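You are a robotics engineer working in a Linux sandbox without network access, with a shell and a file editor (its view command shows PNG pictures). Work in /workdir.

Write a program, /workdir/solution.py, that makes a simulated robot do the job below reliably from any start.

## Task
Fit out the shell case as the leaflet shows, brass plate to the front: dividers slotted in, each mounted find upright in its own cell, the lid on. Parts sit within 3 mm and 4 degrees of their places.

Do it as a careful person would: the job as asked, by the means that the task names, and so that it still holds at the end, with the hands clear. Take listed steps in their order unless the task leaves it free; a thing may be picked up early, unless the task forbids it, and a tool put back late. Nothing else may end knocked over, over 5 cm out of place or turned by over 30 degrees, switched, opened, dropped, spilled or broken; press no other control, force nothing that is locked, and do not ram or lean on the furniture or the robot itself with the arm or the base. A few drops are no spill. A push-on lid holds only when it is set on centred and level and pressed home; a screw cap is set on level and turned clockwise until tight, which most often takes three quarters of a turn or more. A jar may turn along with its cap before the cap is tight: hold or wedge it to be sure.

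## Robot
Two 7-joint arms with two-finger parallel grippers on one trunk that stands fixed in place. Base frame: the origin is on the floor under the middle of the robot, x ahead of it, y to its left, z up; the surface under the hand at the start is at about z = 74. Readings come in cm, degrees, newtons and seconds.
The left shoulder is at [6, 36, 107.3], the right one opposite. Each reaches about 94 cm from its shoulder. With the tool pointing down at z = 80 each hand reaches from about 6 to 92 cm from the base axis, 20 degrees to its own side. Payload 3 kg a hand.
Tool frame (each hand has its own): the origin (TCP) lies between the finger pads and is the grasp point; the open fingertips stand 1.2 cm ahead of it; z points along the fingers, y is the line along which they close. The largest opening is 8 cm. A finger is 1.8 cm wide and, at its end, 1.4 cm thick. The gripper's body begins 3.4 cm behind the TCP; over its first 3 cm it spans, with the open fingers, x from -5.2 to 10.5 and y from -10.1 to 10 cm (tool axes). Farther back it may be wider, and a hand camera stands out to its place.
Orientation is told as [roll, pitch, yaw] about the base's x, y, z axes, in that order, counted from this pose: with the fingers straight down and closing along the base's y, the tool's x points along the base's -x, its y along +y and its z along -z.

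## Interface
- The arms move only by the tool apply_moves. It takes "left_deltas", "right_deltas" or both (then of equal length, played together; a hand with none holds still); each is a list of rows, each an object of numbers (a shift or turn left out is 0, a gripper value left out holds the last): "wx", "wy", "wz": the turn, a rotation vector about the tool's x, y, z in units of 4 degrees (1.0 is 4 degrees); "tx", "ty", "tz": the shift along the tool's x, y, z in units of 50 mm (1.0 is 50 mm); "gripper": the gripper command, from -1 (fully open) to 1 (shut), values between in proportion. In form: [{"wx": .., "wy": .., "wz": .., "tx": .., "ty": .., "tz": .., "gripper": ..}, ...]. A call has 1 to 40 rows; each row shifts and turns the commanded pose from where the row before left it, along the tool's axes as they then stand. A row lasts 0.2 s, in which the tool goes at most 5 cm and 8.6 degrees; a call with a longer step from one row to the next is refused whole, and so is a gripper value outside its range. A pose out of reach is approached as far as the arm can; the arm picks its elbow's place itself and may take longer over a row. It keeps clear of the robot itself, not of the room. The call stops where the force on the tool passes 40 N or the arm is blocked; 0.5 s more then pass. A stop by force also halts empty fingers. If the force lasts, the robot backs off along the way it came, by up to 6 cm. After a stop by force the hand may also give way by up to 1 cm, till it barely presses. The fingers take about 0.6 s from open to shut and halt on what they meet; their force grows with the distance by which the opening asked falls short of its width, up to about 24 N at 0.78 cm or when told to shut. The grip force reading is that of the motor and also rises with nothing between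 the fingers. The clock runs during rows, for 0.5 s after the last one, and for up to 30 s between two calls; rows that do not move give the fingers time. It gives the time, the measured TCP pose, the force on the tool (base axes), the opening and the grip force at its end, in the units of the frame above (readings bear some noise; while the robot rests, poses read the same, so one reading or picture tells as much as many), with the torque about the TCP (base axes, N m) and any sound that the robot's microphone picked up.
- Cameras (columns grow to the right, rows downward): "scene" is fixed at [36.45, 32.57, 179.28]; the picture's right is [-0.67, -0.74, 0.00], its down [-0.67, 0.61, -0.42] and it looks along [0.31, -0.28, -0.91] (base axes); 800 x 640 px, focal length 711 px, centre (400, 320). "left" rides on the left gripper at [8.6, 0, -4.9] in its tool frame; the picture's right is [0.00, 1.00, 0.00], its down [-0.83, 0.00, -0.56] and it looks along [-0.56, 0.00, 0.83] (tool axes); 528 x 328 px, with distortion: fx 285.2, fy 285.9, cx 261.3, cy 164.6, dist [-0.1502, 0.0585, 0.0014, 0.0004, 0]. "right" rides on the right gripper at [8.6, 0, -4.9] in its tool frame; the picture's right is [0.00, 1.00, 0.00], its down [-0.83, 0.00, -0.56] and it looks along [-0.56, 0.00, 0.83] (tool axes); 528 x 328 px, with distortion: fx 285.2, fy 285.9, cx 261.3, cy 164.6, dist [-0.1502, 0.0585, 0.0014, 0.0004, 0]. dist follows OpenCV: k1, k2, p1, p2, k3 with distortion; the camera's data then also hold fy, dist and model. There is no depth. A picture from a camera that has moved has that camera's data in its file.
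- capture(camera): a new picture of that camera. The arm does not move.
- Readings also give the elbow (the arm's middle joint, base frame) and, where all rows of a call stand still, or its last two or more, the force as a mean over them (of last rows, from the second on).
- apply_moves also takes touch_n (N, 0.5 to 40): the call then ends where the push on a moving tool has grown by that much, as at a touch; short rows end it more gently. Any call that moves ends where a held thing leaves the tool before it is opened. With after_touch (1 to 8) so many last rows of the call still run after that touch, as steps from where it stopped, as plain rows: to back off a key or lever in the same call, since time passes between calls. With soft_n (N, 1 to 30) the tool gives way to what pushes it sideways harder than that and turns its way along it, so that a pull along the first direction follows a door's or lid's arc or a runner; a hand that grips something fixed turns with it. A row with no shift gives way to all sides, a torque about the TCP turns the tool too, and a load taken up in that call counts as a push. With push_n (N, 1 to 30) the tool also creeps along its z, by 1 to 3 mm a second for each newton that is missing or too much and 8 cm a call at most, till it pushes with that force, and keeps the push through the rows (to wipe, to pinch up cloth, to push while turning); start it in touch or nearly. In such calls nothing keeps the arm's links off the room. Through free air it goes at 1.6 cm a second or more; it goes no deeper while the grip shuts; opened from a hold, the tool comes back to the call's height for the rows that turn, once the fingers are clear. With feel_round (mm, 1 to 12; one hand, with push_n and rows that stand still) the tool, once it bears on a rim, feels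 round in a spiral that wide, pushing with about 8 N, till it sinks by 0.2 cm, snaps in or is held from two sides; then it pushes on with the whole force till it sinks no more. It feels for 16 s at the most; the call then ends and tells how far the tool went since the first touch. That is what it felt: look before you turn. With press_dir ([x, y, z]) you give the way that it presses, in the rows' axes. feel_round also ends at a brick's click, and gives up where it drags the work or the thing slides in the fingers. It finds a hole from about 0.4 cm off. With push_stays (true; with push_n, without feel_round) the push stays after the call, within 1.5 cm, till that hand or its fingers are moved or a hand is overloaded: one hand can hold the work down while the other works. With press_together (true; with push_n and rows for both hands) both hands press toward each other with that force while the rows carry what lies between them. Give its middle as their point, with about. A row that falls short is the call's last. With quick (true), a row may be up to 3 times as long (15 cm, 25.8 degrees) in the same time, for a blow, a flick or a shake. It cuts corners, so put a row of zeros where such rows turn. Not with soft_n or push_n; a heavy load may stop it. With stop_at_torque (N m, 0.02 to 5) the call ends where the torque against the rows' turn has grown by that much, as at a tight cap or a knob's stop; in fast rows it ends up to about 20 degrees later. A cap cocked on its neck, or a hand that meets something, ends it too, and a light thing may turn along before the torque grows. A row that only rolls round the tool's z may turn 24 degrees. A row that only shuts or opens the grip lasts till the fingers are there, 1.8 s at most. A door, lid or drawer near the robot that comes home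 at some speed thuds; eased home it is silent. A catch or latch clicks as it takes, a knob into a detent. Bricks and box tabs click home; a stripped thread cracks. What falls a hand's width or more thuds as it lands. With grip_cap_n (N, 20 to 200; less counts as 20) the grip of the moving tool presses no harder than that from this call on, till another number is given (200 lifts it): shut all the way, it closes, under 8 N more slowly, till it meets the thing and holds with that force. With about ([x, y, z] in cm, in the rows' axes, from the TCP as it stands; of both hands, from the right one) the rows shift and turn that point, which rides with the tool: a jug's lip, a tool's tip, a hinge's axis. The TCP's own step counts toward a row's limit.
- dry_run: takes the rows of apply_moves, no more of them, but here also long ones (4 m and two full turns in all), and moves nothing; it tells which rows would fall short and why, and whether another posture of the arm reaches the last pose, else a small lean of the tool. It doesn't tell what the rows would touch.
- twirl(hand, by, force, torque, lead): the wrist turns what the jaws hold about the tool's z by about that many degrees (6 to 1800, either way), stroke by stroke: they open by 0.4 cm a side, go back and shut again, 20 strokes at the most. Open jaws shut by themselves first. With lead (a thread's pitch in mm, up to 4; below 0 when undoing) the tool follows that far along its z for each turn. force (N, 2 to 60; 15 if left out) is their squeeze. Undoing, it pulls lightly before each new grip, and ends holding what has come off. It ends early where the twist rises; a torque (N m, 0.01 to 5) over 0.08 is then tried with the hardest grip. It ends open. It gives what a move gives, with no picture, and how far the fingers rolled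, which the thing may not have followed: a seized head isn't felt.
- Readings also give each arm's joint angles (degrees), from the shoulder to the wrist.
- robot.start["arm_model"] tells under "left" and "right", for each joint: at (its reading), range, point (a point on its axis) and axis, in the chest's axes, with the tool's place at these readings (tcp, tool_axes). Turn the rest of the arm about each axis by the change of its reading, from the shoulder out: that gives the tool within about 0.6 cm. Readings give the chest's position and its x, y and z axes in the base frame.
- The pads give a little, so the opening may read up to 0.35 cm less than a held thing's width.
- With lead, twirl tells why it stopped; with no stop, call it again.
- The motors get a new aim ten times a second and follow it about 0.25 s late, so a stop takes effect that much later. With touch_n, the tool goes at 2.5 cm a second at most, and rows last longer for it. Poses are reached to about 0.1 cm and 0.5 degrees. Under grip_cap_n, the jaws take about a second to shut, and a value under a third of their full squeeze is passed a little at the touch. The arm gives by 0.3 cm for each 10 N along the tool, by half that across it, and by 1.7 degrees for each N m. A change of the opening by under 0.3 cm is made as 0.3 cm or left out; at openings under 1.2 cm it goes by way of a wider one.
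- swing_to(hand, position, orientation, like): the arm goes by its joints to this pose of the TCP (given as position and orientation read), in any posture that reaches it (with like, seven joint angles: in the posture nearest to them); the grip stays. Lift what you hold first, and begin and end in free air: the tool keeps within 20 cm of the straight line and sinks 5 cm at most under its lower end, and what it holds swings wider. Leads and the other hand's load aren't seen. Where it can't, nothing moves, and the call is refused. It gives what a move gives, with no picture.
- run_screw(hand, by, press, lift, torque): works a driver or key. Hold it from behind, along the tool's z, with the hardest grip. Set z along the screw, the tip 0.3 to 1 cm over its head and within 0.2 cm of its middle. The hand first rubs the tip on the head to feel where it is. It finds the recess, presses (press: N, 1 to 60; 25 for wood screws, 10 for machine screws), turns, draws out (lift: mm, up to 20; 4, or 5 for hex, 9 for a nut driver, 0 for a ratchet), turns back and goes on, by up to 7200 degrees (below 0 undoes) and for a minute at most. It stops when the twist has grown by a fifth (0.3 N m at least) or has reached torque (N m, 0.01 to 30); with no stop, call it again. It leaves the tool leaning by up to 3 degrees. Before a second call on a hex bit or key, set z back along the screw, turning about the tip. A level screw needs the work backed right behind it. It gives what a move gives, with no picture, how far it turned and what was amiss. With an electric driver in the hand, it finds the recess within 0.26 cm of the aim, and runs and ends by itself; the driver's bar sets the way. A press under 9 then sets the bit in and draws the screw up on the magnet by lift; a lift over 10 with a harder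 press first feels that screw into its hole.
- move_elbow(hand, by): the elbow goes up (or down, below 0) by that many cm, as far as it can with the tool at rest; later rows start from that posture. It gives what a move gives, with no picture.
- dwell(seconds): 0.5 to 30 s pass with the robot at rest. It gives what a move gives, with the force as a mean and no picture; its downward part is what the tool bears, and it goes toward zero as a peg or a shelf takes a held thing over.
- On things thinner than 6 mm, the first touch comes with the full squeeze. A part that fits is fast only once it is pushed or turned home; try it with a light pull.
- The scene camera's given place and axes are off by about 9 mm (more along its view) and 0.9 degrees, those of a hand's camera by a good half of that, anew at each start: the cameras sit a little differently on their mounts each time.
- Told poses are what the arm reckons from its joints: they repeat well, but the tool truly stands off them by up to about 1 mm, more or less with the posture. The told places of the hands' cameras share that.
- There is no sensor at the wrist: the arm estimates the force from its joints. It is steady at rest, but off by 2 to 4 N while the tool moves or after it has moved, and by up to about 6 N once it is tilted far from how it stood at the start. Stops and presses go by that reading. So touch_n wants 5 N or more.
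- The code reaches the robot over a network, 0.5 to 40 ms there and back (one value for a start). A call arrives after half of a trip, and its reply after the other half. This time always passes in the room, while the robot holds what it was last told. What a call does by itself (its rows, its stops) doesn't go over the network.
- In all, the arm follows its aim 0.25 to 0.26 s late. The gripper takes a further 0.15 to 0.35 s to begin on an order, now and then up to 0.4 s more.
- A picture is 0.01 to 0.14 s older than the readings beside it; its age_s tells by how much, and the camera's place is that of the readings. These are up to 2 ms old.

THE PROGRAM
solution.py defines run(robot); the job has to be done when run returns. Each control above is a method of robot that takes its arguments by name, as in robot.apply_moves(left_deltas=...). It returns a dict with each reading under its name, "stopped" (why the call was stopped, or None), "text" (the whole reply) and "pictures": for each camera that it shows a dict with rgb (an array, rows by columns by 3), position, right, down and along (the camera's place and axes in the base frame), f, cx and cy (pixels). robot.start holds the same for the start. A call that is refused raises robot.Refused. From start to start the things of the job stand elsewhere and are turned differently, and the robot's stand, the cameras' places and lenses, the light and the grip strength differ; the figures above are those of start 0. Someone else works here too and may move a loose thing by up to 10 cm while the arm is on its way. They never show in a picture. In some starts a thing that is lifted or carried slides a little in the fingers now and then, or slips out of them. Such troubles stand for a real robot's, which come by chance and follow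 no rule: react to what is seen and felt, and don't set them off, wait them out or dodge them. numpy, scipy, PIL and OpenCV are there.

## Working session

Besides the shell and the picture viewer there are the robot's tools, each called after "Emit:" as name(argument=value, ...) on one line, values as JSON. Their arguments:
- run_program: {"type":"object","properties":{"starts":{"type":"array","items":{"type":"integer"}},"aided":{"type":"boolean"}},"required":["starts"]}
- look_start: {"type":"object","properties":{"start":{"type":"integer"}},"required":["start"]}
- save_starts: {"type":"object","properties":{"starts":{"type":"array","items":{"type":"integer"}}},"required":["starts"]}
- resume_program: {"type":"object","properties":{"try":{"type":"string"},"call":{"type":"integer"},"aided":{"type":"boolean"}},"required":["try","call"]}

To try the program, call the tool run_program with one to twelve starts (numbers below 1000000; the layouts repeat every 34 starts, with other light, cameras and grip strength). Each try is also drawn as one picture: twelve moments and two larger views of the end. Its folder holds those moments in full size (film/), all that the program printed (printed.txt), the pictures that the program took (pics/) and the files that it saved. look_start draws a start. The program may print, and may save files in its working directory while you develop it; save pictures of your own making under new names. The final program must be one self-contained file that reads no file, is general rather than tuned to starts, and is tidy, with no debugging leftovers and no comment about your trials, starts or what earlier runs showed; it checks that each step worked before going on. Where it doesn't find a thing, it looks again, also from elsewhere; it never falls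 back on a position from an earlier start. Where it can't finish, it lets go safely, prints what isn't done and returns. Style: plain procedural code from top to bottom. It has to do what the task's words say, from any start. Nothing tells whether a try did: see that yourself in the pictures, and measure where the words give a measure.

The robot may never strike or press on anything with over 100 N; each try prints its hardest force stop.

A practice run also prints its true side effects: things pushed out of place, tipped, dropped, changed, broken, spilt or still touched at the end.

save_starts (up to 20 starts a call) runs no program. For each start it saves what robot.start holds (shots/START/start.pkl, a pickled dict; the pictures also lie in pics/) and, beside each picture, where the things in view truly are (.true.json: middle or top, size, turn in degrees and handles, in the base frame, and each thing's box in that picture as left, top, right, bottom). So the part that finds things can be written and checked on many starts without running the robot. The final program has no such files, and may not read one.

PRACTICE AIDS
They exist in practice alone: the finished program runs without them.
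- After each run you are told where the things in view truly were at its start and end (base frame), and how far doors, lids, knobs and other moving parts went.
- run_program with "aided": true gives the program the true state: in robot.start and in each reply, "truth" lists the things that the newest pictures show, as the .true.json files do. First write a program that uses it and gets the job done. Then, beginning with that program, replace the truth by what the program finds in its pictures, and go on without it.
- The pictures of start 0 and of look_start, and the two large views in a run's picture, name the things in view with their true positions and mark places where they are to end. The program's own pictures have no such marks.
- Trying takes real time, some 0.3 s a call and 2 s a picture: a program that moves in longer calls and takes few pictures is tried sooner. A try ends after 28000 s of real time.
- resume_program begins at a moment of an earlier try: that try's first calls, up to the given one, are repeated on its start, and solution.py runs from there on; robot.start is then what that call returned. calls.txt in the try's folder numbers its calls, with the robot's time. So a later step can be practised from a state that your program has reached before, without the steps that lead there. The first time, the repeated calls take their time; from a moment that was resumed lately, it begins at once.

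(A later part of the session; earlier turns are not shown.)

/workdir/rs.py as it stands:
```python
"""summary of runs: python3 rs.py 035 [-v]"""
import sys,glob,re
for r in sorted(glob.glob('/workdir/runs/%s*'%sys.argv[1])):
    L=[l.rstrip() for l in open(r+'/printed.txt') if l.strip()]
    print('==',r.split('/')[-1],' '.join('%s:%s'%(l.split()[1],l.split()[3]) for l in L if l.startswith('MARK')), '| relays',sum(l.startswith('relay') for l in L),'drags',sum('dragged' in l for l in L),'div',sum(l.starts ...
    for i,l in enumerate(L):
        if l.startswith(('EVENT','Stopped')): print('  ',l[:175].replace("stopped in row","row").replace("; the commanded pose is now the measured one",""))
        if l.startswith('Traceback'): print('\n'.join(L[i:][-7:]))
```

Emit:
run_program(starts=[3,4,5,6,7,8,9,12], aided=true)

```text
start 3: the program ran to its end; ended at 1243 s after 802 calls; force stops 0; side effects: none; picture: runs/036_start3/film.png
truly, at the start (base frame, cm): long divider middle [81.7, 22.8, 76.1], turned -87.0 degrees; short divider middle [82.6, -33.5, 76.1], turned -90.0 degrees; long divider middle [86.5, 23.1, 76.1], turned -87.0 degrees; short divider middle [87.4, -33.5, 76.1], turned -90.0 degrees; mounted pink scallop middle [68.3, -41.3, 75.8], turned -90.0 degrees; mounted green sea glass middle [59.7, -20.0, 75.5], turned 81.0 degrees; mounted white sand dollar middle [75.8, -33.5, 75.7], turned -90.0 degrees; mounted brown cockle middle [62.0, -43.1, 75.9], turned -28.0 degrees; mounted orange starfish middle [75.8, -25.7, 75.8], turned -113.0 degrees; mounted purple scallop middle [56.1, -26.7, 75.8], turned -42.0 degrees; mounted blue sea glass middle [76.0, -40.5, 75.6], turned -154.0 degrees; mounted beige whelk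 middle [68.3, -25.7, 76.1], turned -44.0 degrees; mounted yellow cockle middle [68.1, -35.4, 75.9], turned -121.0 degrees; glazed case lid middle [66.7, 22.0, 76.5], turned -87.0 degrees; case lid board middle [71.9, 22.3, 74.8], turned -87.0 degrees; shell case middle [73.8, -5.5, 76.3], turned -90.0 degrees
truly, at the end (base frame, cm): long divider middle [77.4, -5.0, 76.5], turned -89.0 degrees; short divider middle [74.3, -1.5, 76.5], turned 1.0 degrees; long divider middle [71.2, -5.1, 76.5], turned -89.0 degrees; short divider middle [74.4, -8.5, 76.5], turned 0.0 degrees; mounted pink scallop middle [80.3, 2.2, 76.2], turned -88.0 degrees; mounted green sea glass middle [80.6, -4.9, 76.0], turned -90.0 degrees; mounted white sand dollar middle [80.4, -12.1, 76.1], turned -90.0 degrees; mounted brown cockle middle [74.0, 2.0, 76.3], turned -90.0 degrees; mounted orange starfish middle [74.4, -5.0, 76.2], turned -90.0 degrees; mounted purple scallop middle [74.3, -12.1, 76.2], turned -91.0 degrees; mounted blue sea glass middle [68.0, 1.8, 76.0], turned -87.0 degrees; mounted beige whelk middle [68.0, -5.0, 76.5], turned -89.0 degrees; mounted yellow cockle middle [68.1, -12.1, 76.3], turned -90.0 degrees; glazed case lid middle [74.4, -5.0, 79.7], turned -89.0 degrees; mounted shell board middle [73.1, -33.5, 74.8], turned -90.0 degrees; case lid board middle [72.0, 22.4, 74.8], turned -86.0 degrees

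start 4: the program ran to its end; ended at 1326 s after 840 calls; force stops 2, the hardest at 40 N; side effects: none; picture: runs/036_start4/film.png
truly, at the start (base frame, cm): long divider middle [80.6, 35.2, 76.1], turned -90.0 degrees; short divider middle [82.6, -23.5, 76.1], turned -90.0 degrees; long divider middle [85.4, 35.2, 76.1], turned -90.0 degrees; short divider middle [87.4, -23.5, 76.1], turned -90.0 degrees; mounted pink scallop middle [68.5, -29.6, 75.8], turned -171.0 degrees; mounted green sea glass middle [56.4, -17.4, 75.6], turned 59.0 degrees; mounted white sand dollar middle [75.8, -23.5, 75.7], turned -90.0 degrees; mounted brown cockle middle [58.0, -36.4, 75.9], turned 80.0 degrees; mounted orange starfish middle [77.5, -13.0, 75.8], turned 79.0 degrees; mounted purple scallop middle [57.7, -27.6, 75.8], turned 24.0 degrees; mounted blue sea glass middle [75.8, -31.3, 75.6], turned -67.0 degrees; mounted beige whelk middle [67.7, -10.9, 76.1], turned 25.0 degrees; mounted yellow cockle middle [68.3, -23.5, 75.9], turned -113.0 degrees; glazed case lid middle [65.8, 32.1, 76.5], turned -7.0 degrees; mounted shell board middle [72.8, -23.5, 74.8], turned -90.0 degrees; shell case middle [73.8, 4.5, 76.3], turned -90.0 degrees
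truly, at the end (base frame, cm): long divider middle [77.3, 3.9, 76.5], turned 89.0 degrees; short divider middle [74.2, 7.5, 76.5], turned -1.0 degrees; long divider middle [71.1, 4.0, 76.5], turned -91.0 degrees; short divider middle [74.1, 0.4, 76.5], turned 179.0 degrees; mounted pink scallop middle [80.3, 10.9, 76.2], turned -91.0 degrees; mounted green sea glass middle [80.4, 4.0, 76.0], turned -91.0 degrees; mounted white sand dollar middle [80.1, -3.2, 76.1], turned -91.0 degrees; mounted brown cockle middle [74.2, 10.9, 76.3], turned -90.0 degrees; mounted orange starfish middle [74.3, 3.9, 76.2], turned -20.0 degrees; mounted purple scallop middle [74.0, -2.9, 76.2], turned -91.0 degrees; mounted blue sea glass middle [68.1, 11.0, 76.0], turned -92.0 degrees; mounted beige whelk middle [68.0, 4.2, 76.5], turned -91.0 degrees; mounted yellow cockle middle [67.8, -2.8, 76.3], turned -92.0 degrees; glazed case lid middle [74.3, 3.9, 79.7], turned -91.0 degrees; case lid board middle [69.9, 35.1, 74.8], turned -90.0 degrees; mounted shell board middle [69.3, -23.5, 74.8], turned -90.0 degrees

start 5: the program ran to its end; ended at 1217 s after 820 calls; force stops 0; side effects: none; picture: runs/036_start5/film.png
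truly, at the start (base frame, cm): long divider middle [81.7, 31.4, 76.1], turned -91.0 degrees; short divider middle [82.6, -23.5, 76.1], turned -90.0 degrees; long divider middle [86.5, 31.3, 76.1], turned -91.0 degrees; short divider middle [87.4, -23.5, 76.1], turned -90.0 degrees; mounted pink scallop middle [68.3, -31.3, 75.8], turned -90.0 degrees; mounted green sea glass middle [59.7, -31.7, 75.6], turned 144.0 degrees; mounted white sand dollar middle [75.8, -23.5, 75.7], turned -90.0 degrees; mounted brown cockle middle [54.8, -12.1, 75.6], turned -92.0 degrees; mounted orange starfish middle [75.4, -14.5, 75.8], turned 131.0 degrees; mounted purple scallop middle [60.8, -23.5, 75.8], turned -44.0 degrees; mounted blue sea glass middle [74.5, -31.4, 75.6], turned -120.0 degrees; mounted beige whelk middle [68.3, -15.7, 76.1], turned -44.0 degrees; mounted yellow cockle middle [68.3, -23.5, 75.9], turned -113.0 degrees; glazed case lid middle [66.7, 31.5, 76.5], turned -91.0 degrees; shell case middle [73.8, 4.5, 76.3], turned -90.0 degrees; case lid board middle [71.9, 31.5, 74.8], turned -91.0 degrees
truly, at the end (base frame, cm): long divider middle [67.5, 4.4, 76.5], turned -91.0 degrees; short divider middle [64.4, 7.9, 76.5], turned 179.0 degrees; long divider middle [61.3, 4.4, 76.5], turned -90.0 degrees; short divider middle [64.4, 0.9, 76.5], turned -1.0 degrees; mounted pink scallop middle [70.6, 11.4, 76.2], turned -90.0 degrees; mounted green sea glass middle [70.6, 4.4, 76.0], turned -91.0 degrees; mounted white sand dollar middle [70.5, -2.7, 76.1], turned -91.0 degrees; mounted brown cockle middle [64.5, 11.2, 76.3], turned -90.0 degrees; mounted orange starfish middle [64.3, 4.3, 76.2], turned 125.0 degrees; mounted purple scallop middle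 [64.4, -2.5, 76.2], turned -89.0 degrees; mounted blue sea glass middle [58.3, 11.3, 76.0], turned -90.0 degrees; mounted beige whelk middle [58.1, 4.5, 76.5], turned -92.0 degrees; mounted yellow cockle middle [58.1, -2.5, 76.3], turned -90.0 degrees; glazed case lid middle [64.4, 4.3, 79.7], turned -91.0 degrees; case lid board middle [69.8, 31.5, 74.8], turned -91.0 degrees; mounted shell board middle [69.2, -23.5, 74.8], turned -90.0 degrees

start 6: the program ran to its end; ended at 622 s after 398 calls; force stops 0; side effects: none; picture: runs/036_start6/film.png
truly, at the start (base frame, cm): long divider middle [81.2, 34.8, 76.1], turned -91.0 degrees; short divider middle [82.6, -23.5, 76.1], turned -90.0 degrees; long divider middle [86.0, 34.7, 76.1], turned -91.0 degrees; short divider middle [87.4, -23.5, 76.1], turned -90.0 degrees; mounted pink scallop middle [68.3, -31.3, 75.8], turned -90.0 degrees; mounted green sea glass middle [61.1, -18.4, 75.6], turned -39.0 degrees; mounted white sand dollar middle [77.4, -23.5, 75.7], turned -67.0 degrees; mounted brown cockle middle [56.3, -36.2, 75.9], turned -136.0 degrees; mounted orange starfish middle [75.5, -14.0, 75.8], turned -38.0 degrees; mounted purple scallop middle [57.2, -25.2, 75.8], turned -91.0 degrees; mounted blue sea glass middle [75.8, -31.3, 75.6], turned -67.0 degrees; mounted beige whelk middle [68.3, -15.7, 76.1], turned -44.0 degrees; mounted yellow cockle middle [68.3, -23.5, 75.9], turned -113.0 degrees; glazed case lid middle [66.2, 35.1, 76.5], turned -91.0 degrees; mounted shell board middle [72.8, -23.5, 74.8], turned -90.0 degrees; case lid board middle [71.4, 35.0, 74.8], turned -91.0 degrees
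truly, at the end (base frame, cm): long divider middle [67.8, 4.6, 76.5], turned -89.0 degrees; short divider middle [64.7, 8.1, 76.5], turned -179.0 degrees; long divider middle [61.6, 4.5, 76.5], turned -89.0 degrees; short divider middle [64.7, 1.1, 76.5], turned -179.0 degrees; mounted pink scallop middle [64.6, -31.5, 75.8], turned -90.0 degrees; mounted green sea glass middle [57.7, -18.3, 75.6], turned -39.0 degrees; mounted white sand dollar middle [73.9, -23.5, 75.7], turned -68.0 degrees; mounted brown cockle middle [54.9, -13.0, 75.9], turned -136.0 degrees; mounted orange starfish middle [72.1, -14.0, 75.8], turned -38.0 degrees; mounted purple scallop middle [53.7, -25.1, 75.8], turned -91.0 degrees; mounted blue sea glass middle [72.3, -31.3, 75.6], turned -67.0 degrees; mounted beige whelk middle [64.9, -15.7, 76.1], turned -44.0 degrees; mounted yellow cockle middle [64.8, -23.5, 75.9], turned -113.0 degrees; glazed case lid middle [64.7, 35.1, 76.5], turned -91.0 degrees; case lid board middle [69.9, 35.0, 74.8], turned -91.0 degrees; mounted shell board middle [69.3, -23.5, 74.8], turned -90.0 degrees

start 7: the program ran to its end; ended at 1694 s after 1067 calls; force stops 0; side effects: none; picture: runs/036_start7/film.png
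truly, at the start (base frame, cm): long divider middle [81.0, 34.0, 76.1], turned -90.0 degrees; short divider middle [81.0, -23.9, 76.1], turned -94.0 degrees; long divider middle [85.8, 34.0, 76.1], turned -90.0 degrees; short divider middle [85.7, -24.2, 76.1], turned -94.0 degrees; mounted pink scallop middle [66.2, -30.8, 75.8], turned -94.0 degrees; mounted green sea glass middle [59.1, -11.1, 75.6], turned 178.0 degrees; mounted white sand dollar middle [74.2, -23.5, 75.7], turned -94.0 degrees; mounted brown cockle middle [56.3, -33.6, 75.9], turned -173.0 degrees; mounted orange starfish middle [74.6, -15.7, 75.8], turned -117.0 degrees; mounted purple scallop middle [56.6, -22.7, 75.8], turned 98.0 degrees; mounted blue sea glass middle [76.0, -32.1, 75.6], turned -124.0 degrees; mounted beige whelk middle [68.1, -11.6, 76.1], turned -95.0 degrees; mounted yellow cockle middle [66.7, -23.0, 75.9], turned -117.0 degrees; glazed case lid middle [66.6, 30.8, 76.5], turned -86.0 degrees; mounted shell board middle [71.2, -23.3, 74.8], turned -94.0 degrees; shell case middle [73.8, 4.5, 76.3], turned -90.0 degrees
truly, at the end (base frame, cm): long divider middle [76.5, 4.9, 76.5], turned -90.0 degrees; short divider middle [73.5, 8.4, 76.5], turned 180.0 degrees; long divider middle [70.3, 4.9, 76.5], turned -90.0 degrees; short divider middle [73.4, 1.4, 76.5], turned 180.0 degrees; mounted pink scallop middle [79.5, 12.0, 76.2], turned -91.0 degrees; mounted green sea glass middle [79.7, 4.8, 76.0], turned -90.0 degrees; mounted white sand dollar middle [79.5, -2.2, 76.1], turned -91.0 degrees; mounted brown cockle middle [73.4, 11.8, 76.3], turned -91.0 degrees; mounted orange starfish middle [73.4, 4.9, 76.2], turned -91.0 degrees; mounted purple scallop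 middle [73.3, -2.2, 76.2], turned -91.0 degrees; mounted blue sea glass middle [67.3, 11.8, 76.0], turned -92.0 degrees; mounted beige whelk middle [67.4, 4.9, 76.5], turned -89.0 degrees; mounted yellow cockle middle [67.0, -2.0, 76.3], turned -91.0 degrees; glazed case lid middle [73.5, 4.9, 79.7], turned -90.0 degrees; case lid board middle [71.1, 33.9, 74.8], turned -90.0 degrees; mounted shell board middle [71.0, -23.3, 74.8], turned -93.0 degrees

start 8: the program ran to its end; ended at 677 s after 420 calls; force stops 0; side effects: none; picture: runs/036_start8/film.png
truly, at the start (base frame, cm): long divider middle [81.6, 33.3, 76.1], turned -93.0 degrees; short divider middle [82.6, -23.5, 76.1], turned -90.0 degrees; long divider middle [86.4, 33.1, 76.1], turned -93.0 degrees; short divider middle [87.4, -23.5, 76.1], turned -90.0 degrees; mounted pink scallop middle [66.2, -29.5, 75.8], turned 179.0 degrees; mounted green sea glass middle [56.5, -6.7, 74.8], turned 119.0 degrees; mounted white sand dollar middle [75.8, -23.5, 75.7], turned -90.0 degrees; mounted brown cockle middle [55.9, -31.3, 75.9], turned -1.0 degrees; mounted orange starfish middle [75.6, -11.7, 75.8], turned -130.0 degrees; mounted purple scallop middle [56.8, -24.7, 75.8], turned 6.0 degrees; mounted blue sea glass middle [75.8, -31.3, 75.6], turned -67.0 degrees; mounted beige whelk middle [65.1, -12.1, 76.1], turned 154.0 degrees; mounted yellow cockle middle [68.3, -23.5, 75.9], turned -113.0 degrees; glazed case lid middle [66.6, 34.1, 76.5], turned -93.0 degrees; shell case middle [73.8, 4.5, 76.3], turned -90.0 degrees; case lid board middle [71.8, 33.8, 74.8], turned -93.0 degrees
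truly, at the end (base frame, cm): long divider middle [68.3, 4.6, 76.5], turned -90.0 degrees; short divider middle [65.3, 8.1, 76.5], turned 0.0 degrees; long divider middle [62.1, 4.6, 76.5], turned -90.0 degrees; short divider middle [65.3, 1.1, 76.5], turned 0.0 degrees; mounted pink scallop middle [62.8, -18.0, 75.8], turned -120.0 degrees; mounted green sea glass middle [54.7, -13.0, 75.6], turned 104.0 degrees; mounted white sand dollar middle [72.3, -23.5, 75.7], turned -90.0 degrees; mounted brown cockle middle [57.2, -19.6, 75.9], turned -2.0 degrees; mounted orange starfish middle [72.1, -11.7, 75.8], turned -130.0 degrees; mounted purple scallop middle [53.3, -24.7, 75.8], turned 6.0 degrees; mounted blue sea glass middle [72.3, -31.3, 75.6], turned -67.0 degrees; mounted beige whelk middle [61.6, -12.1, 76.1], turned 153.0 degrees; mounted yellow cockle middle [64.8, -23.5, 75.9], turned -113.0 degrees; glazed case lid middle [65.0, 34.1, 76.5], turned -93.0 degrees; case lid board middle [70.2, 33.9, 74.8], turned -93.0 degrees; mounted shell board middle [69.3, -23.5, 74.8], turned -90.0 degrees

start 9: the program ran to its end; ended at 867 s after 540 calls; force stops 0; side effects: none; picture: runs/036_start9/film.png
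truly, at the start (base frame, cm): long divider middle [81.7, 27.1, 76.1], turned -93.0 degrees; short divider middle [82.6, -28.5, 76.1], turned -90.0 degrees; long divider middle [86.5, 26.8, 76.1], turned -93.0 degrees; short divider middle [87.4, -28.5, 76.1], turned -90.0 degrees; mounted pink scallop middle [64.9, -37.3, 75.8], turned 24.0 degrees; mounted green sea glass middle [54.6, -21.9, 75.3], turned -104.0 degrees; mounted white sand dollar middle [75.8, -28.5, 75.7], turned -90.0 degrees; mounted brown cockle middle [58.5, -35.3, 75.9], turned -80.0 degrees; mounted orange starfish middle [75.1, -18.7, 75.8], turned -54.0 degrees; mounted purple scallop middle [60.8, -28.5, 75.8], turned -44.0 degrees; mounted blue sea glass middle [74.9, -37.8, 75.6], turned -169.0 degrees; mounted beige whelk middle [66.7, -20.6, 76.1], turned -6.0 degrees; mounted yellow cockle middle [68.3, -28.5, 75.9], turned -113.0 degrees; glazed case lid middle [65.3, 27.9, 76.5], turned 178.0 degrees; shell case middle [73.8, -0.5, 76.3], turned -90.0 degrees; mounted shell board middle [72.8, -28.5, 74.8], turned -90.0 degrees
truly, at the end (base frame, cm): long divider middle [68.4, -0.3, 76.5], turned -90.0 degrees; short divider middle [65.3, 3.2, 76.5], turned 0.0 degrees; long divider middle [62.2, -0.3, 76.5], turned -90.0 degrees; short divider middle [65.3, -3.8, 76.5], turned 0.0 degrees; mounted pink scallop middle [72.3, 6.4, 76.2], turned -90.0 degrees; mounted green sea glass middle [55.6, -22.0, 75.6], turned -104.0 degrees; mounted white sand dollar middle [73.1, -28.5, 75.7], turned -90.0 degrees; mounted brown cockle middle [55.8, -35.3, 75.9], turned -80.0 degrees; mounted orange starfish middle [72.4, -18.7, 75.8], turned -54.0 degrees; mounted purple scallop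 middle [58.0, -28.5, 75.8], turned -44.0 degrees; mounted blue sea glass middle [72.2, -37.8, 75.6], turned -169.0 degrees; mounted beige whelk middle [64.0, -20.6, 76.1], turned -6.0 degrees; mounted yellow cockle middle [65.6, -28.5, 75.9], turned -113.0 degrees; glazed case lid middle [63.0, 28.0, 76.5], turned 178.0 degrees; mounted shell board middle [70.1, -28.5, 74.8], turned -90.0 degrees; case lid board middle [69.7, 27.7, 74.8], turned -93.0 degrees

start 12: the program ran to its end; ended at 86 s after 56 calls; force stops 0; side effects: none; picture: runs/036_start12/film.png
truly, at the start (base frame, cm): long divider middle [86.1, 34.6, 76.1], turned -92.0 degrees; short divider middle [87.6, -23.5, 76.1], turned -90.0 degrees; long divider middle [90.9, 34.4, 76.1], turned -92.0 degrees; short divider middle [92.4, -23.5, 76.1], turned -90.0 degrees; mounted pink scallop middle [73.3, -31.3, 75.8], turned -90.0 degrees; mounted green sea glass middle [63.2, -16.4, 75.6], turned 96.0 degrees; mounted white sand dollar middle [82.1, -21.4, 75.7], turned -54.0 degrees; mounted brown cockle middle [63.9, -37.6, 75.6], turned -87.0 degrees; mounted orange starfish middle [82.2, -13.2, 75.8], turned -140.0 degrees; mounted purple scallop middle [61.4, -26.5, 75.8], turned 0.0 degrees; mounted blue sea glass middle [80.8, -31.3, 75.6], turned -67.0 degrees; mounted beige whelk middle [75.4, -12.4, 76.1], turned -79.0 degrees; mounted yellow cockle middle [69.2, -21.6, 75.9], turned -4.0 degrees; glazed case lid middle [71.1, 35.2, 76.5], turned -92.0 degrees; mounted shell board middle [77.8, -23.5, 74.8], turned -90.0 degrees; shell case middle [78.8, 4.5, 76.3], turned -90.0 degrees
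truly, at the end (base frame, cm): long divider middle [86.1, 34.6, 76.1], turned -92.0 degrees; short divider middle [87.6, -23.5, 76.1], turned -90.0 degrees; long divider middle [90.9, 34.4, 76.1], turned -92.0 degrees; short divider middle [92.4, -23.5, 76.1], turned -90.0 degrees; mounted pink scallop middle [73.3, -31.3, 75.8], turned -90.0 degrees; mounted green sea glass middle [63.2, -16.4, 75.6], turned 96.0 degrees; mounted white sand dollar middle [82.1, -21.4, 75.7], turned -54.0 degrees; mounted brown cockle middle [63.9, -37.6, 75.6], turned -87.0 degrees; mounted orange starfish middle [82.2, -13.2, 75.8], turned -140.0 degrees; mounted purple scallop middle [61.4, -26.5, 75.8], turned 0.0 degrees; mounted blue sea glass middle [80.8, -31.3, 75.6], turned -67.0 degrees; mounted beige whelk middle [75.4, -12.4, 76.1], turned -79.0 degrees; mounted yellow cockle middle [69.2, -21.6, 75.9], turned -4.0 degrees; glazed case lid middle [71.1, 35.2, 76.5], turned -92.0 degrees; case lid board middle [76.3, 35.0, 74.8], turned -92.0 degrees
```

```bash
cd /workdir; python3 rs.py 036
```

```text
== 036_start12 end:56 | relays 0 drags 0 div 0 gauges 0 lid 0
   Stopped: the case cannot be made out. Not fitted: a long divider, a long divider, a short divider, a short divider, the pink scallop, the green sea glass, the white sand dolla
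== 036_start3 looked:32 tidied:59 drawn:95 slotted:321 placed:659 checked:734 shut:765 end:802 | relays 2 drags 9 div 4 gauges 4 lid 1
== 036_start4 looked:32 tidied:81 drawn:118 slotted:375 placed:744 checked:786 shut:818 end:840 | relays 4 drags 5 div 4 gauges 5 lid 1
   EVENT call 190 t=348 left [55.32 7.58 80.73 | y -90.50 t 0.20 0.20] gap 0.38 row 8 (left hand): the force on the tool passed its limit at 40 N (the readings are fro
   EVENT call 835 t=1312 right [50.46 -23.60 75.29 | y 0.20 t 0.10 0.30] gap 6.97 row 15 (right hand): the force on the tool passed its limit at 40 N (the readings are
== 036_start5 looked:32 tidied:48 drawn:85 slotted:312 placed:633 checked:663 slip1:680 end:820 | relays 2 drags 1 div 4 gauges 4 lid 6
   EVENT call 677 t=1017 left [64.74 31.45 80.93 | y 47.50 t 0.42 0.16] gap 0.0 row 7 (left hand): the held thing left the tool; the commanded pose is now the measured
   EVENT slip 1 view 98 [64.74 31.45 80.93] glazed case lid [64.6, 31.5, 76.5] y0 t0; brown cockle [64.9, 11.5, 76.3] y0 t0
   Stopped: the lid is not on. Not fitted: the lid.
== 036_start6 looked:32 tidied:44 drawn:81 slotted:311 end:398 | relays 7 drags 0 div 4 gauges 4 lid 0
   Stopped: the pink scallop is not in its cell. Not fitted: the pink scallop, the green sea glass, the white sand dollar, the brown cockle, the orange starfish, the purple scall
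== 036_start7 looked:32 tidied:32 drawn:67 slotted:364 placed:940 checked:1000 shut:1032 end:1067 | relays 1 drags 17 div 4 gauges 6 lid 1
== 036_start8 looked:32 tidied:64 drawn:100 slotted:330 end:420 | relays 8 drags 0 div 4 gauges 4 lid 0
   Stopped: the pink scallop is not in its cell. Not fitted: the pink scallop, the green sea glass, the white sand dollar, the brown cockle, the orange starfish, the purple scall
== 036_start9 looked:32 tidied:48 drawn:95 slotted:325 end:540 | relays 1 drags 10 div 4 gauges 4 lid 0
   Stopped: the pink scallop does not sit right in its cell. Not fitted: the pink scallop, the green sea glass, the white sand dollar, the brown cockle, the orange starfish, the 
```

```bash
cd /workdir; ls; wc -l src/*; cat mk.sh; cat full.py
```

```text
__pycache__
cam.py
data.py
dstat.py
dstat2.py
dv.py
e1.py
e10.py
e11.py
e12.py
e13.py
e14.py
e15.py
e16.py
e17.py
e2.py
e3.py
e4.py
e5.py
e6.py
e7.py
e8.py
e9.py
fit0.py
full.py
lf.py
lib0.py
m0_left.npy
m0_right.npy
mk.sh
mkstate.py
mont.py
old_case_part.txt
p.py
pics
rs.py
runs
shots
solution.py
src
start0
state.py
t1.py
t10.py
t11.py
t12.py
t13.py
t14.py
t15.py
t16.py
t17.py
t18.py
t19.py
t2.py
t20.py
t21.py
t22.py
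t23.py
t24.py
t25.py
t26.py
t3.py
t4.py
t5.py
t6.py
t7.py
t8.py
t9.py
tr.py
v
  100 src/a_head.py
   85 src/b_geom.py
  131 src/c_motion.py
  176 src/d_vision.py
   62 src/dbg.py
  192 src/e_parts.py
  129 src/f_survey.py
  221 src/g_looks.py
  152 src/h_dividers.py
  292 src/i_finds.py
   98 src/j_lid.py
   87 src/k_main.py
 1725 total
#!/bin/bash
# usage: mk.sh experiment.py
cd /workdir; cat src/[a-z]_*.py src/dbg.py "$@" > solution.py; python3 -m py_compile solution.py
def run(robot):
    try:
        _run(_Counter(robot))
        mark("end")
    except Exception:
        import traceback; traceback.print_exc(file=__import__("sys").stdout)
    print("\n" * 2500)
```

```bash
cd /workdir; cat src/a_head.py src/b_geom.py src/c_motion.py
```

```text
"""Fits out the shell case: long dividers, short dividers, nine mounted finds, lid.

Lengths are in cm and angles in degrees. A pose is a 4 x 4 matrix in the base frame. A part's
origin is the middle of its underside; the case's x axis points away from its brass plate.
"""
from itertools import product

import cv2
import numpy as np
from scipy import ndimage
from scipy.spatial.transform import Rotation

# The robot.
SHOULDER = {"left": np.array([6.0, 36.0, 107.3]), "right": np.array([6.0, -36.0, 107.3])}
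SIDE = {"left": 1, "right": -1}
OTHER = {"left": "right", "right": "left"}
ARM_LENGTH = 71.9
WRIST_BACK, WRIST_ASIDE = 20.7, 8.8
WRIST_MIDDLE, WRIST_SWING = 45.0, 147.0
FINGERTIP = 1.2
MAX_GAP = 8.0
CAMERA_PLACE = np.array([8.6, 0.0, -4.9])
CAMERA_AXIS = np.array([-0.562, 0.0, 0.827])
TOOL_DOWN = np.diag([-1.0, 1.0, -1.0])
UP = np.array([0.0, 0.0, 1.0])
TOUCH, JAM = 6.0, 12.0

# The parts.
TABLE = 74.0
CLEAR = TABLE + 10
BOARD_HALF, BOARD_THICK = (17.0, 13.0), 0.8
HOLDERS_AHEAD, HOLDER_HALF = (9.8, 14.6), (1.2, 10.7)
CASE_HALF, CASE_INSIDE, CASE_HEIGHT, CASE_FLOOR = (10.3, 11.5), (9.1, 10.3), 4.6, 1.2
CASE_DEPTH = CASE_HEIGHT - CASE_FLOOR
CELL_PITCH = (6.2, 7.0)
LABEL_AHEAD, LABEL_HALF = 2.3, (0.44, 2.9)
DIVIDER_LENGTH = {"long": 21.3, "short": 18.9}
DIVIDER_THICK, DIVIDER_HEIGHT = 0.4, 2.6
MOUNT_RADIUS, MOUNT_HEIGHT = 1.9, 1.2
LID_LIP, LID_TOP, LID_FRAME, KNOB_TOP = 0.6, 1.4, 1.9, 3.4
FELT = np.array([170.0, 157.0, 122.0])

# The leaflet's plan: where the dividers stand, and the finds from the far left to the near right.
SLOTS = [("long", (3.1, 0.0), 0.0), ("long", (-3.1, 0.0), 0.0), ("short", (0.0, 3.5), 90.0), ("short", (0.0, -3.5), 90.0)]
FINDS = ["pink scallop", "green sea glass", "white sand dollar",
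         "brown cockle", "orange starfish", "purple scallop",
         "blue sea glass", "beige whelk", "yellow cockle"]

# Per find: the shell's red, green and blue share and brightness; the dark share near it and farther out.
FIND_LOOKS = {"pink scallop": (0.447, 0.288, 0.265, 1.14, 0.07, 0),
              "green sea glass": (0.257, 0.444, 0.299, 0.77, 0.50, 0),
              "white sand dollar": (0.347, 0.341, 0.313, 1.30, 0.13, 0),
              "brown cockle": (0.463, 0.323, 0.214, 0.70, 0.29, 0),
              "orange starfish": (0.499, 0.330, 0.171, 1.25, 0.25, 0),
              "purple scallop": (0.357, 0.268, 0.374, 0.72, 0.11, 0),
              "blue sea glass": (0.208, 0.331, 0.461, 0.90, 0.55, 0),
              "beige whelk": (0.399, 0.338, 0.261, 1.03, 0.58, 0),
              "yellow cockle": (0.452, 0.387, 0.161, 1.07, 0.25, 0)}
LOOKS_SPREAD, LOOKS_MOST = (0.018, 0.01, 0.018, 0.18, 0.12, 0.12), (99, 99, 99, 6, 5, 5)

# The shells, turned as in the leaflet: their rims (half or a fifth of a regular one), where ribs meet.
SHELL_RIM = {
    "green sea glass": ((0.06, -1.63), (0.9, -1.0), (1.25, -0.31), (1.12, 0.08), (-0.02, 1.31), (-0.45, 1.5),
                        (-0.89, 1.06), (-0.99, 0.4), (-0.75, -0.75), (-0.49, -1.43), (-0.26, -1.66)),
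    "blue sea glass": ((0.25, -1.4), (0.72, -0.96), (1.09, 0.06), (1.11, 0.47), (0.68, 1.24), (-0.03, 1.66),
                       (-0.82, 0.99), (-1.05, 0.3), (-0.67, -0.56), (0.0, -1.29)),
    "beige whelk": ((0, -1.78), (0.65, -1.22), (0.72, -0.72), (0.1, 1.3), (-0.1, 1.3), (-0.72, -0.72), (-0.65, -1.22)),
    "cockle": ((1.44, 0), (1.33, 0.93), (0.84, 1.48), (0.34, 1.65), (0.11, 1.61), (-0.21, 1.63), (-0.43, 1.49),
               (-0.7, 1.44), (-0.84, 1.24), (-1.12, 1.08), (-1.2, 0.81), (-1.41, 0.57), (-1.39, 0.3), (-1.49, 0)),
    "scallop": ((1.7, 0), (1.68, 0.65), (1.25, 0.8), (0.9, 1.57), (0.5, 1.93), (0, 2.05), (-0.69, 1.88),
                (-1.41, 1.18), (-1.62, 0.5), (-1.66, 0)),
    "orange starfish": ((1.75, -0.2), (1.75, 0.2), (0.93, 0.68)),
    "white sand dollar": ((1.67, 0), (1.59, 0.52), (1.35, 0.98), (0.98, 1.35))}
RIM_HEIGHT = 1.4
HINGE = {"scallop": 1.55, "cockle": 1.5}
FIVEFOLD = ("orange starfish", "white sand dollar")
PALE = ("beige whelk", "white sand dollar")
PETAL_ANGLE = 54.0

# How the work is done: the case's place, the TCP's height on a part, the fingertips' in a cell.
CASE_WORKS_AT, MOST_PULL = 65.0, 9.0
DIVIDER_GRIPS, END_AHEAD, DIVIDER_GAP, DIVIDER_CARRY = (2.2, 2.8), 7.6, 1.8, TABLE + 8.6
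KNOB_GRIP, LID_CARRY = 2.8, TABLE + 10.5
FIND_GRIP, FIND_GAP, FIND_CARRY = 2.0, 4.8, TABLE + 7.2
CELL_YAWS = (38, -38, 142, -142)
TIPS_IN_MIDDLE, TIPS_AT_WALL = 0.9, 1.6
FIND_OFF, FIND_TURN_OFF, WHELK_ASIDE = 0.19, 2.2, 1.7

# What the program knows at the moment; run() fills it.
world = {}


class Trouble(Exception):
    """A step cannot be finished."""


class Slipped(Exception):
    """The carried part has left the fingers."""


# ---------------------------------------------------------------- geometry

def turned(vector):
    return Rotation.from_rotvec(vector, degrees=True).as_matrix()


def turn_vector(matrix):
    return Rotation.from_matrix(matrix[:3, :3]).as_rotvec(degrees=True)


def pose_of(position=(0, 0, 0), turn=np.eye(3)):
    pose = np.eye(4)
    pose[:3, :3], pose[:3, 3] = turn, position
    return pose


def flat_pose(position, yaw=0.0):
    return pose_of(position, turned(UP * yaw))


def shifted(pose, shift):
    return pose_of(shift) @ pose


def at_height(pose, z):
    return shifted(pose, UP * (z - pose[2, 3]))


def nudged(pose, change):
    """The pose turned by change[:3] and shifted by change[3:] in its own axes."""
    return pose @ pose_of(change[3:], turned(change[:3]))


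def inverse(pose):
    return np.linalg.inv(pose)


def carried(pose, points):
    return np.asarray(points, float) @ pose[:3, :3].T + pose[:3, 3]


def unit(vectors):
    return vectors / np.maximum(np.linalg.norm(vectors, axis=-1, keepdims=True), 1e-9)


def wrapped(angle, period=360.0):
    return (angle + period / 2) % period - period / 2


def heading(vector):
    return np.degrees(np.arctan2(vector[1], vector[0]))


def tilt_and_yaw(turn):
    """Splits a turn into a yaw followed by a tilt about a level axis."""
    axis = turn[:3, 2]
    tilt = unit(np.cross(UP, axis)) * np.degrees(np.arccos(np.clip(axis[2], -1, 1)))
    return tilt, heading(turned(-tilt) @ turn[:3, 0])


def tilt_of(pose):
    return np.degrees(np.arccos(np.clip(pose[2, 2], -1, 1)))


def yaw_of(pose):
    return tilt_and_yaw(pose)[1]


def apart(first, second):
    """Distance and angle between two poses."""
    step = inverse(first) @ second
    return np.linalg.norm(step[:3, 3]), np.linalg.norm(turn_vector(step))


def beyond_edge(pose, half, points):
    """How far points lie outside a rectangle, as seen from above; negative inside."""
    over = np.abs(carried(inverse(pose), points)[..., :2]) - half
    return np.linalg.norm(np.maximum(over, 0), axis=-1) + np.minimum(over.max(-1), 0)


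def tool_pose(position, yaw=0.0, lean=0.0):
    """Fingers down; a positive lean about their closing line lifts the camera's side."""
    return pose_of(position, turned(UP * yaw) @ turned([0, lean, 0]) @ TOOL_DOWN)


# ---------------------------------------------------------------- moving the arms

def reading(hand, name):
    return world["reply"][f"{hand}_{name}"]


def tool_now(hand):
    turn = Rotation.from_euler("xyz", reading(hand, "orientation"), degrees=True).as_matrix()
    return pose_of(reading(hand, "position"), turn @ TOOL_DOWN)


def bearing(hand, position):
    return heading(np.asarray(position) - SHOULDER[hand])


def tool_angles(hand, pose):
    """Tilt and yaw of the tool, the yaw counted the way that the wrist can turn."""
    tilt, yaw = tilt_and_yaw(pose[:3, :3] @ TOOL_DOWN)
    middle = bearing(hand, pose[:3, 3]) - SIDE[hand] * WRIST_MIDDLE
    return tilt, middle + wrapped(yaw - middle)


def spare_reach(hand, pose):
    """How much arm is left at this pose; negative where the arm or the wrist falls short."""
    middle = bearing(hand, pose[:3, 3]) - SIDE[hand] * WRIST_MIDDLE
    if abs(tool_angles(hand, pose)[1] - middle) > WRIST_SWING:
        return -99.0
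    axis = pose[:3, 2]
    flange = pose[:3, 3] - WRIST_BACK * axis - SHOULDER[hand]
    along = flange @ axis
    across = np.linalg.norm(flange - along * axis) - WRIST_ASIDE
    return ARM_LENGTH - np.hypot(along, across)


def way_between(hand, start, end, step, turn):
    """Evenly spaced poses from start (left out) to end."""
    (tilt0, yaw0), (tilt1, yaw1) = tool_angles(hand, start), tool_angles(hand, end)
    shift = end[:3, 3] - start[:3, 3]
    angle = np.hypot(np.linalg.norm(tilt1 - tilt0), yaw1 - yaw0)
    count = int(np.ceil(max(np.linalg.norm(shift) / step, angle / turn, 1)))
    return [pose_of(start[:3, 3] + part * shift,
                    turned(tilt0 + part * (tilt1 - tilt0))
                    @ turned(UP * (yaw0 + part * (yaw1 - yaw0))) @ TOOL_DOWN)
            for part in np.arange(1, count + 1) / count]


def send(hand, rows, **options):
    world["reply"] = world["robot"].apply_moves(**{f"{hand}_deltas": rows}, **options)
    return world["reply"]["stopped"]


def move(hand, *goals, step=4.0, turn=7.0, rest=1, **options):
    """Takes the tool through the goals in straight lines; tells whether it got to the last."""
    way = [world["aim"][hand]]
    for goal in goals:
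        way += way_between(hand, way[-1], goal, step, turn)
    way += [way[-1]] * rest
    for first in range(0, len(way) - 1, 40):
        part = way[first:first + 41]
        steps = [inverse(a) @ b for a, b in zip(part, part[1:])]
        rows = [dict(zip(("wx", "wy", "wz", "tx", "ty", "tz"),
                         np.r_[turn_vector(s) / 4, s[:3, 3] / 5].round(6).tolist())) for s in steps]
        stopped = send(hand, rows, **options)
        distance, angle = apart(part[-1], tool_now(hand))
        short = bool(stopped) or distance > 0.6 or angle > 2.5
        world["aim"][hand] = tool_now(hand) if short else part[-1]
        if world["holding"] == hand and reading(hand, "finger_gap") < 0.15:
            world["holding"], world["slipped_at"] = None, tool_now(hand)[:3, 3]
            dbg_slip(hand)
            raise Slipped
        if short:
            return False
    return True


def settle(hand, goal, within=0.05, tries=4):
    """Corrects what the joints leave over at a goal."""
    for _ in range(tries):
        now = tool_now(hand)
        distance, angle = apart(now, goal)
        if distance < within and angle < 6 * within:
            return
        error = inverse(now) @ goal
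        move(hand, nudged(world["aim"][hand], 0.6 * np.r_[turn_vector(error), error[:3, 3]]))


def set_gap(hand, gap, **options):
    send(hand, [{"gripper": float(1 - 2 * gap / MAX_GAP)}] * 3, **options)
    if gap == 0 or world["holding"] == hand:
        world["holding"] = hand if gap == 0 else None
    return reading(hand, "finger_gap")


def creep(hand, goal, step=0.3, turn=0.5):
    """Goes on in short steps, each making up for the last one's error; False at a touch."""
    planned = tool_now(hand)
    for target in way_between(hand, planned, goal, step, turn):
        error = inverse(tool_now(hand)) @ planned
        if error[2, 3] > 0.25:
            return False
        aim = nudged(world["aim"][hand] @ inverse(planned) @ target, 0.8 * np.r_[turn_vector(error), error[:3, 3]])
        if not move(hand, aim, touch_n=TOUCH):
            return False
        planned = target
    return True


def rise(hand, height, step=1.0):
    """Straight up to a height, if the hand is below it."""
    aim = world["aim"][hand]
    return aim[2, 3] >= height or move(hand, at_height(aim, height), step=step)


def park(hand):
    place = tool_pose((42, SIDE[hand] * 40, 100))
    if apart(world["aim"][hand], place)[0] > 1:
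        rise(hand, CLEAR + 4, step=3)
        move(hand, place)


def travel(hand, goal, height=CLEAR, step=4.0):
    """Up, over and down to a goal, with the other hand out of the way."""
    park(OTHER[hand])
    start = world["aim"][hand]
    way = [at_height(pose, height) for pose in (start, goal) if pose[2, 3] < height - 0.01]
    return move(hand, *way, goal, step=step, rest=3)


def nearer_hand(point):
    return "left" if point[1] > 0 else "right"
```

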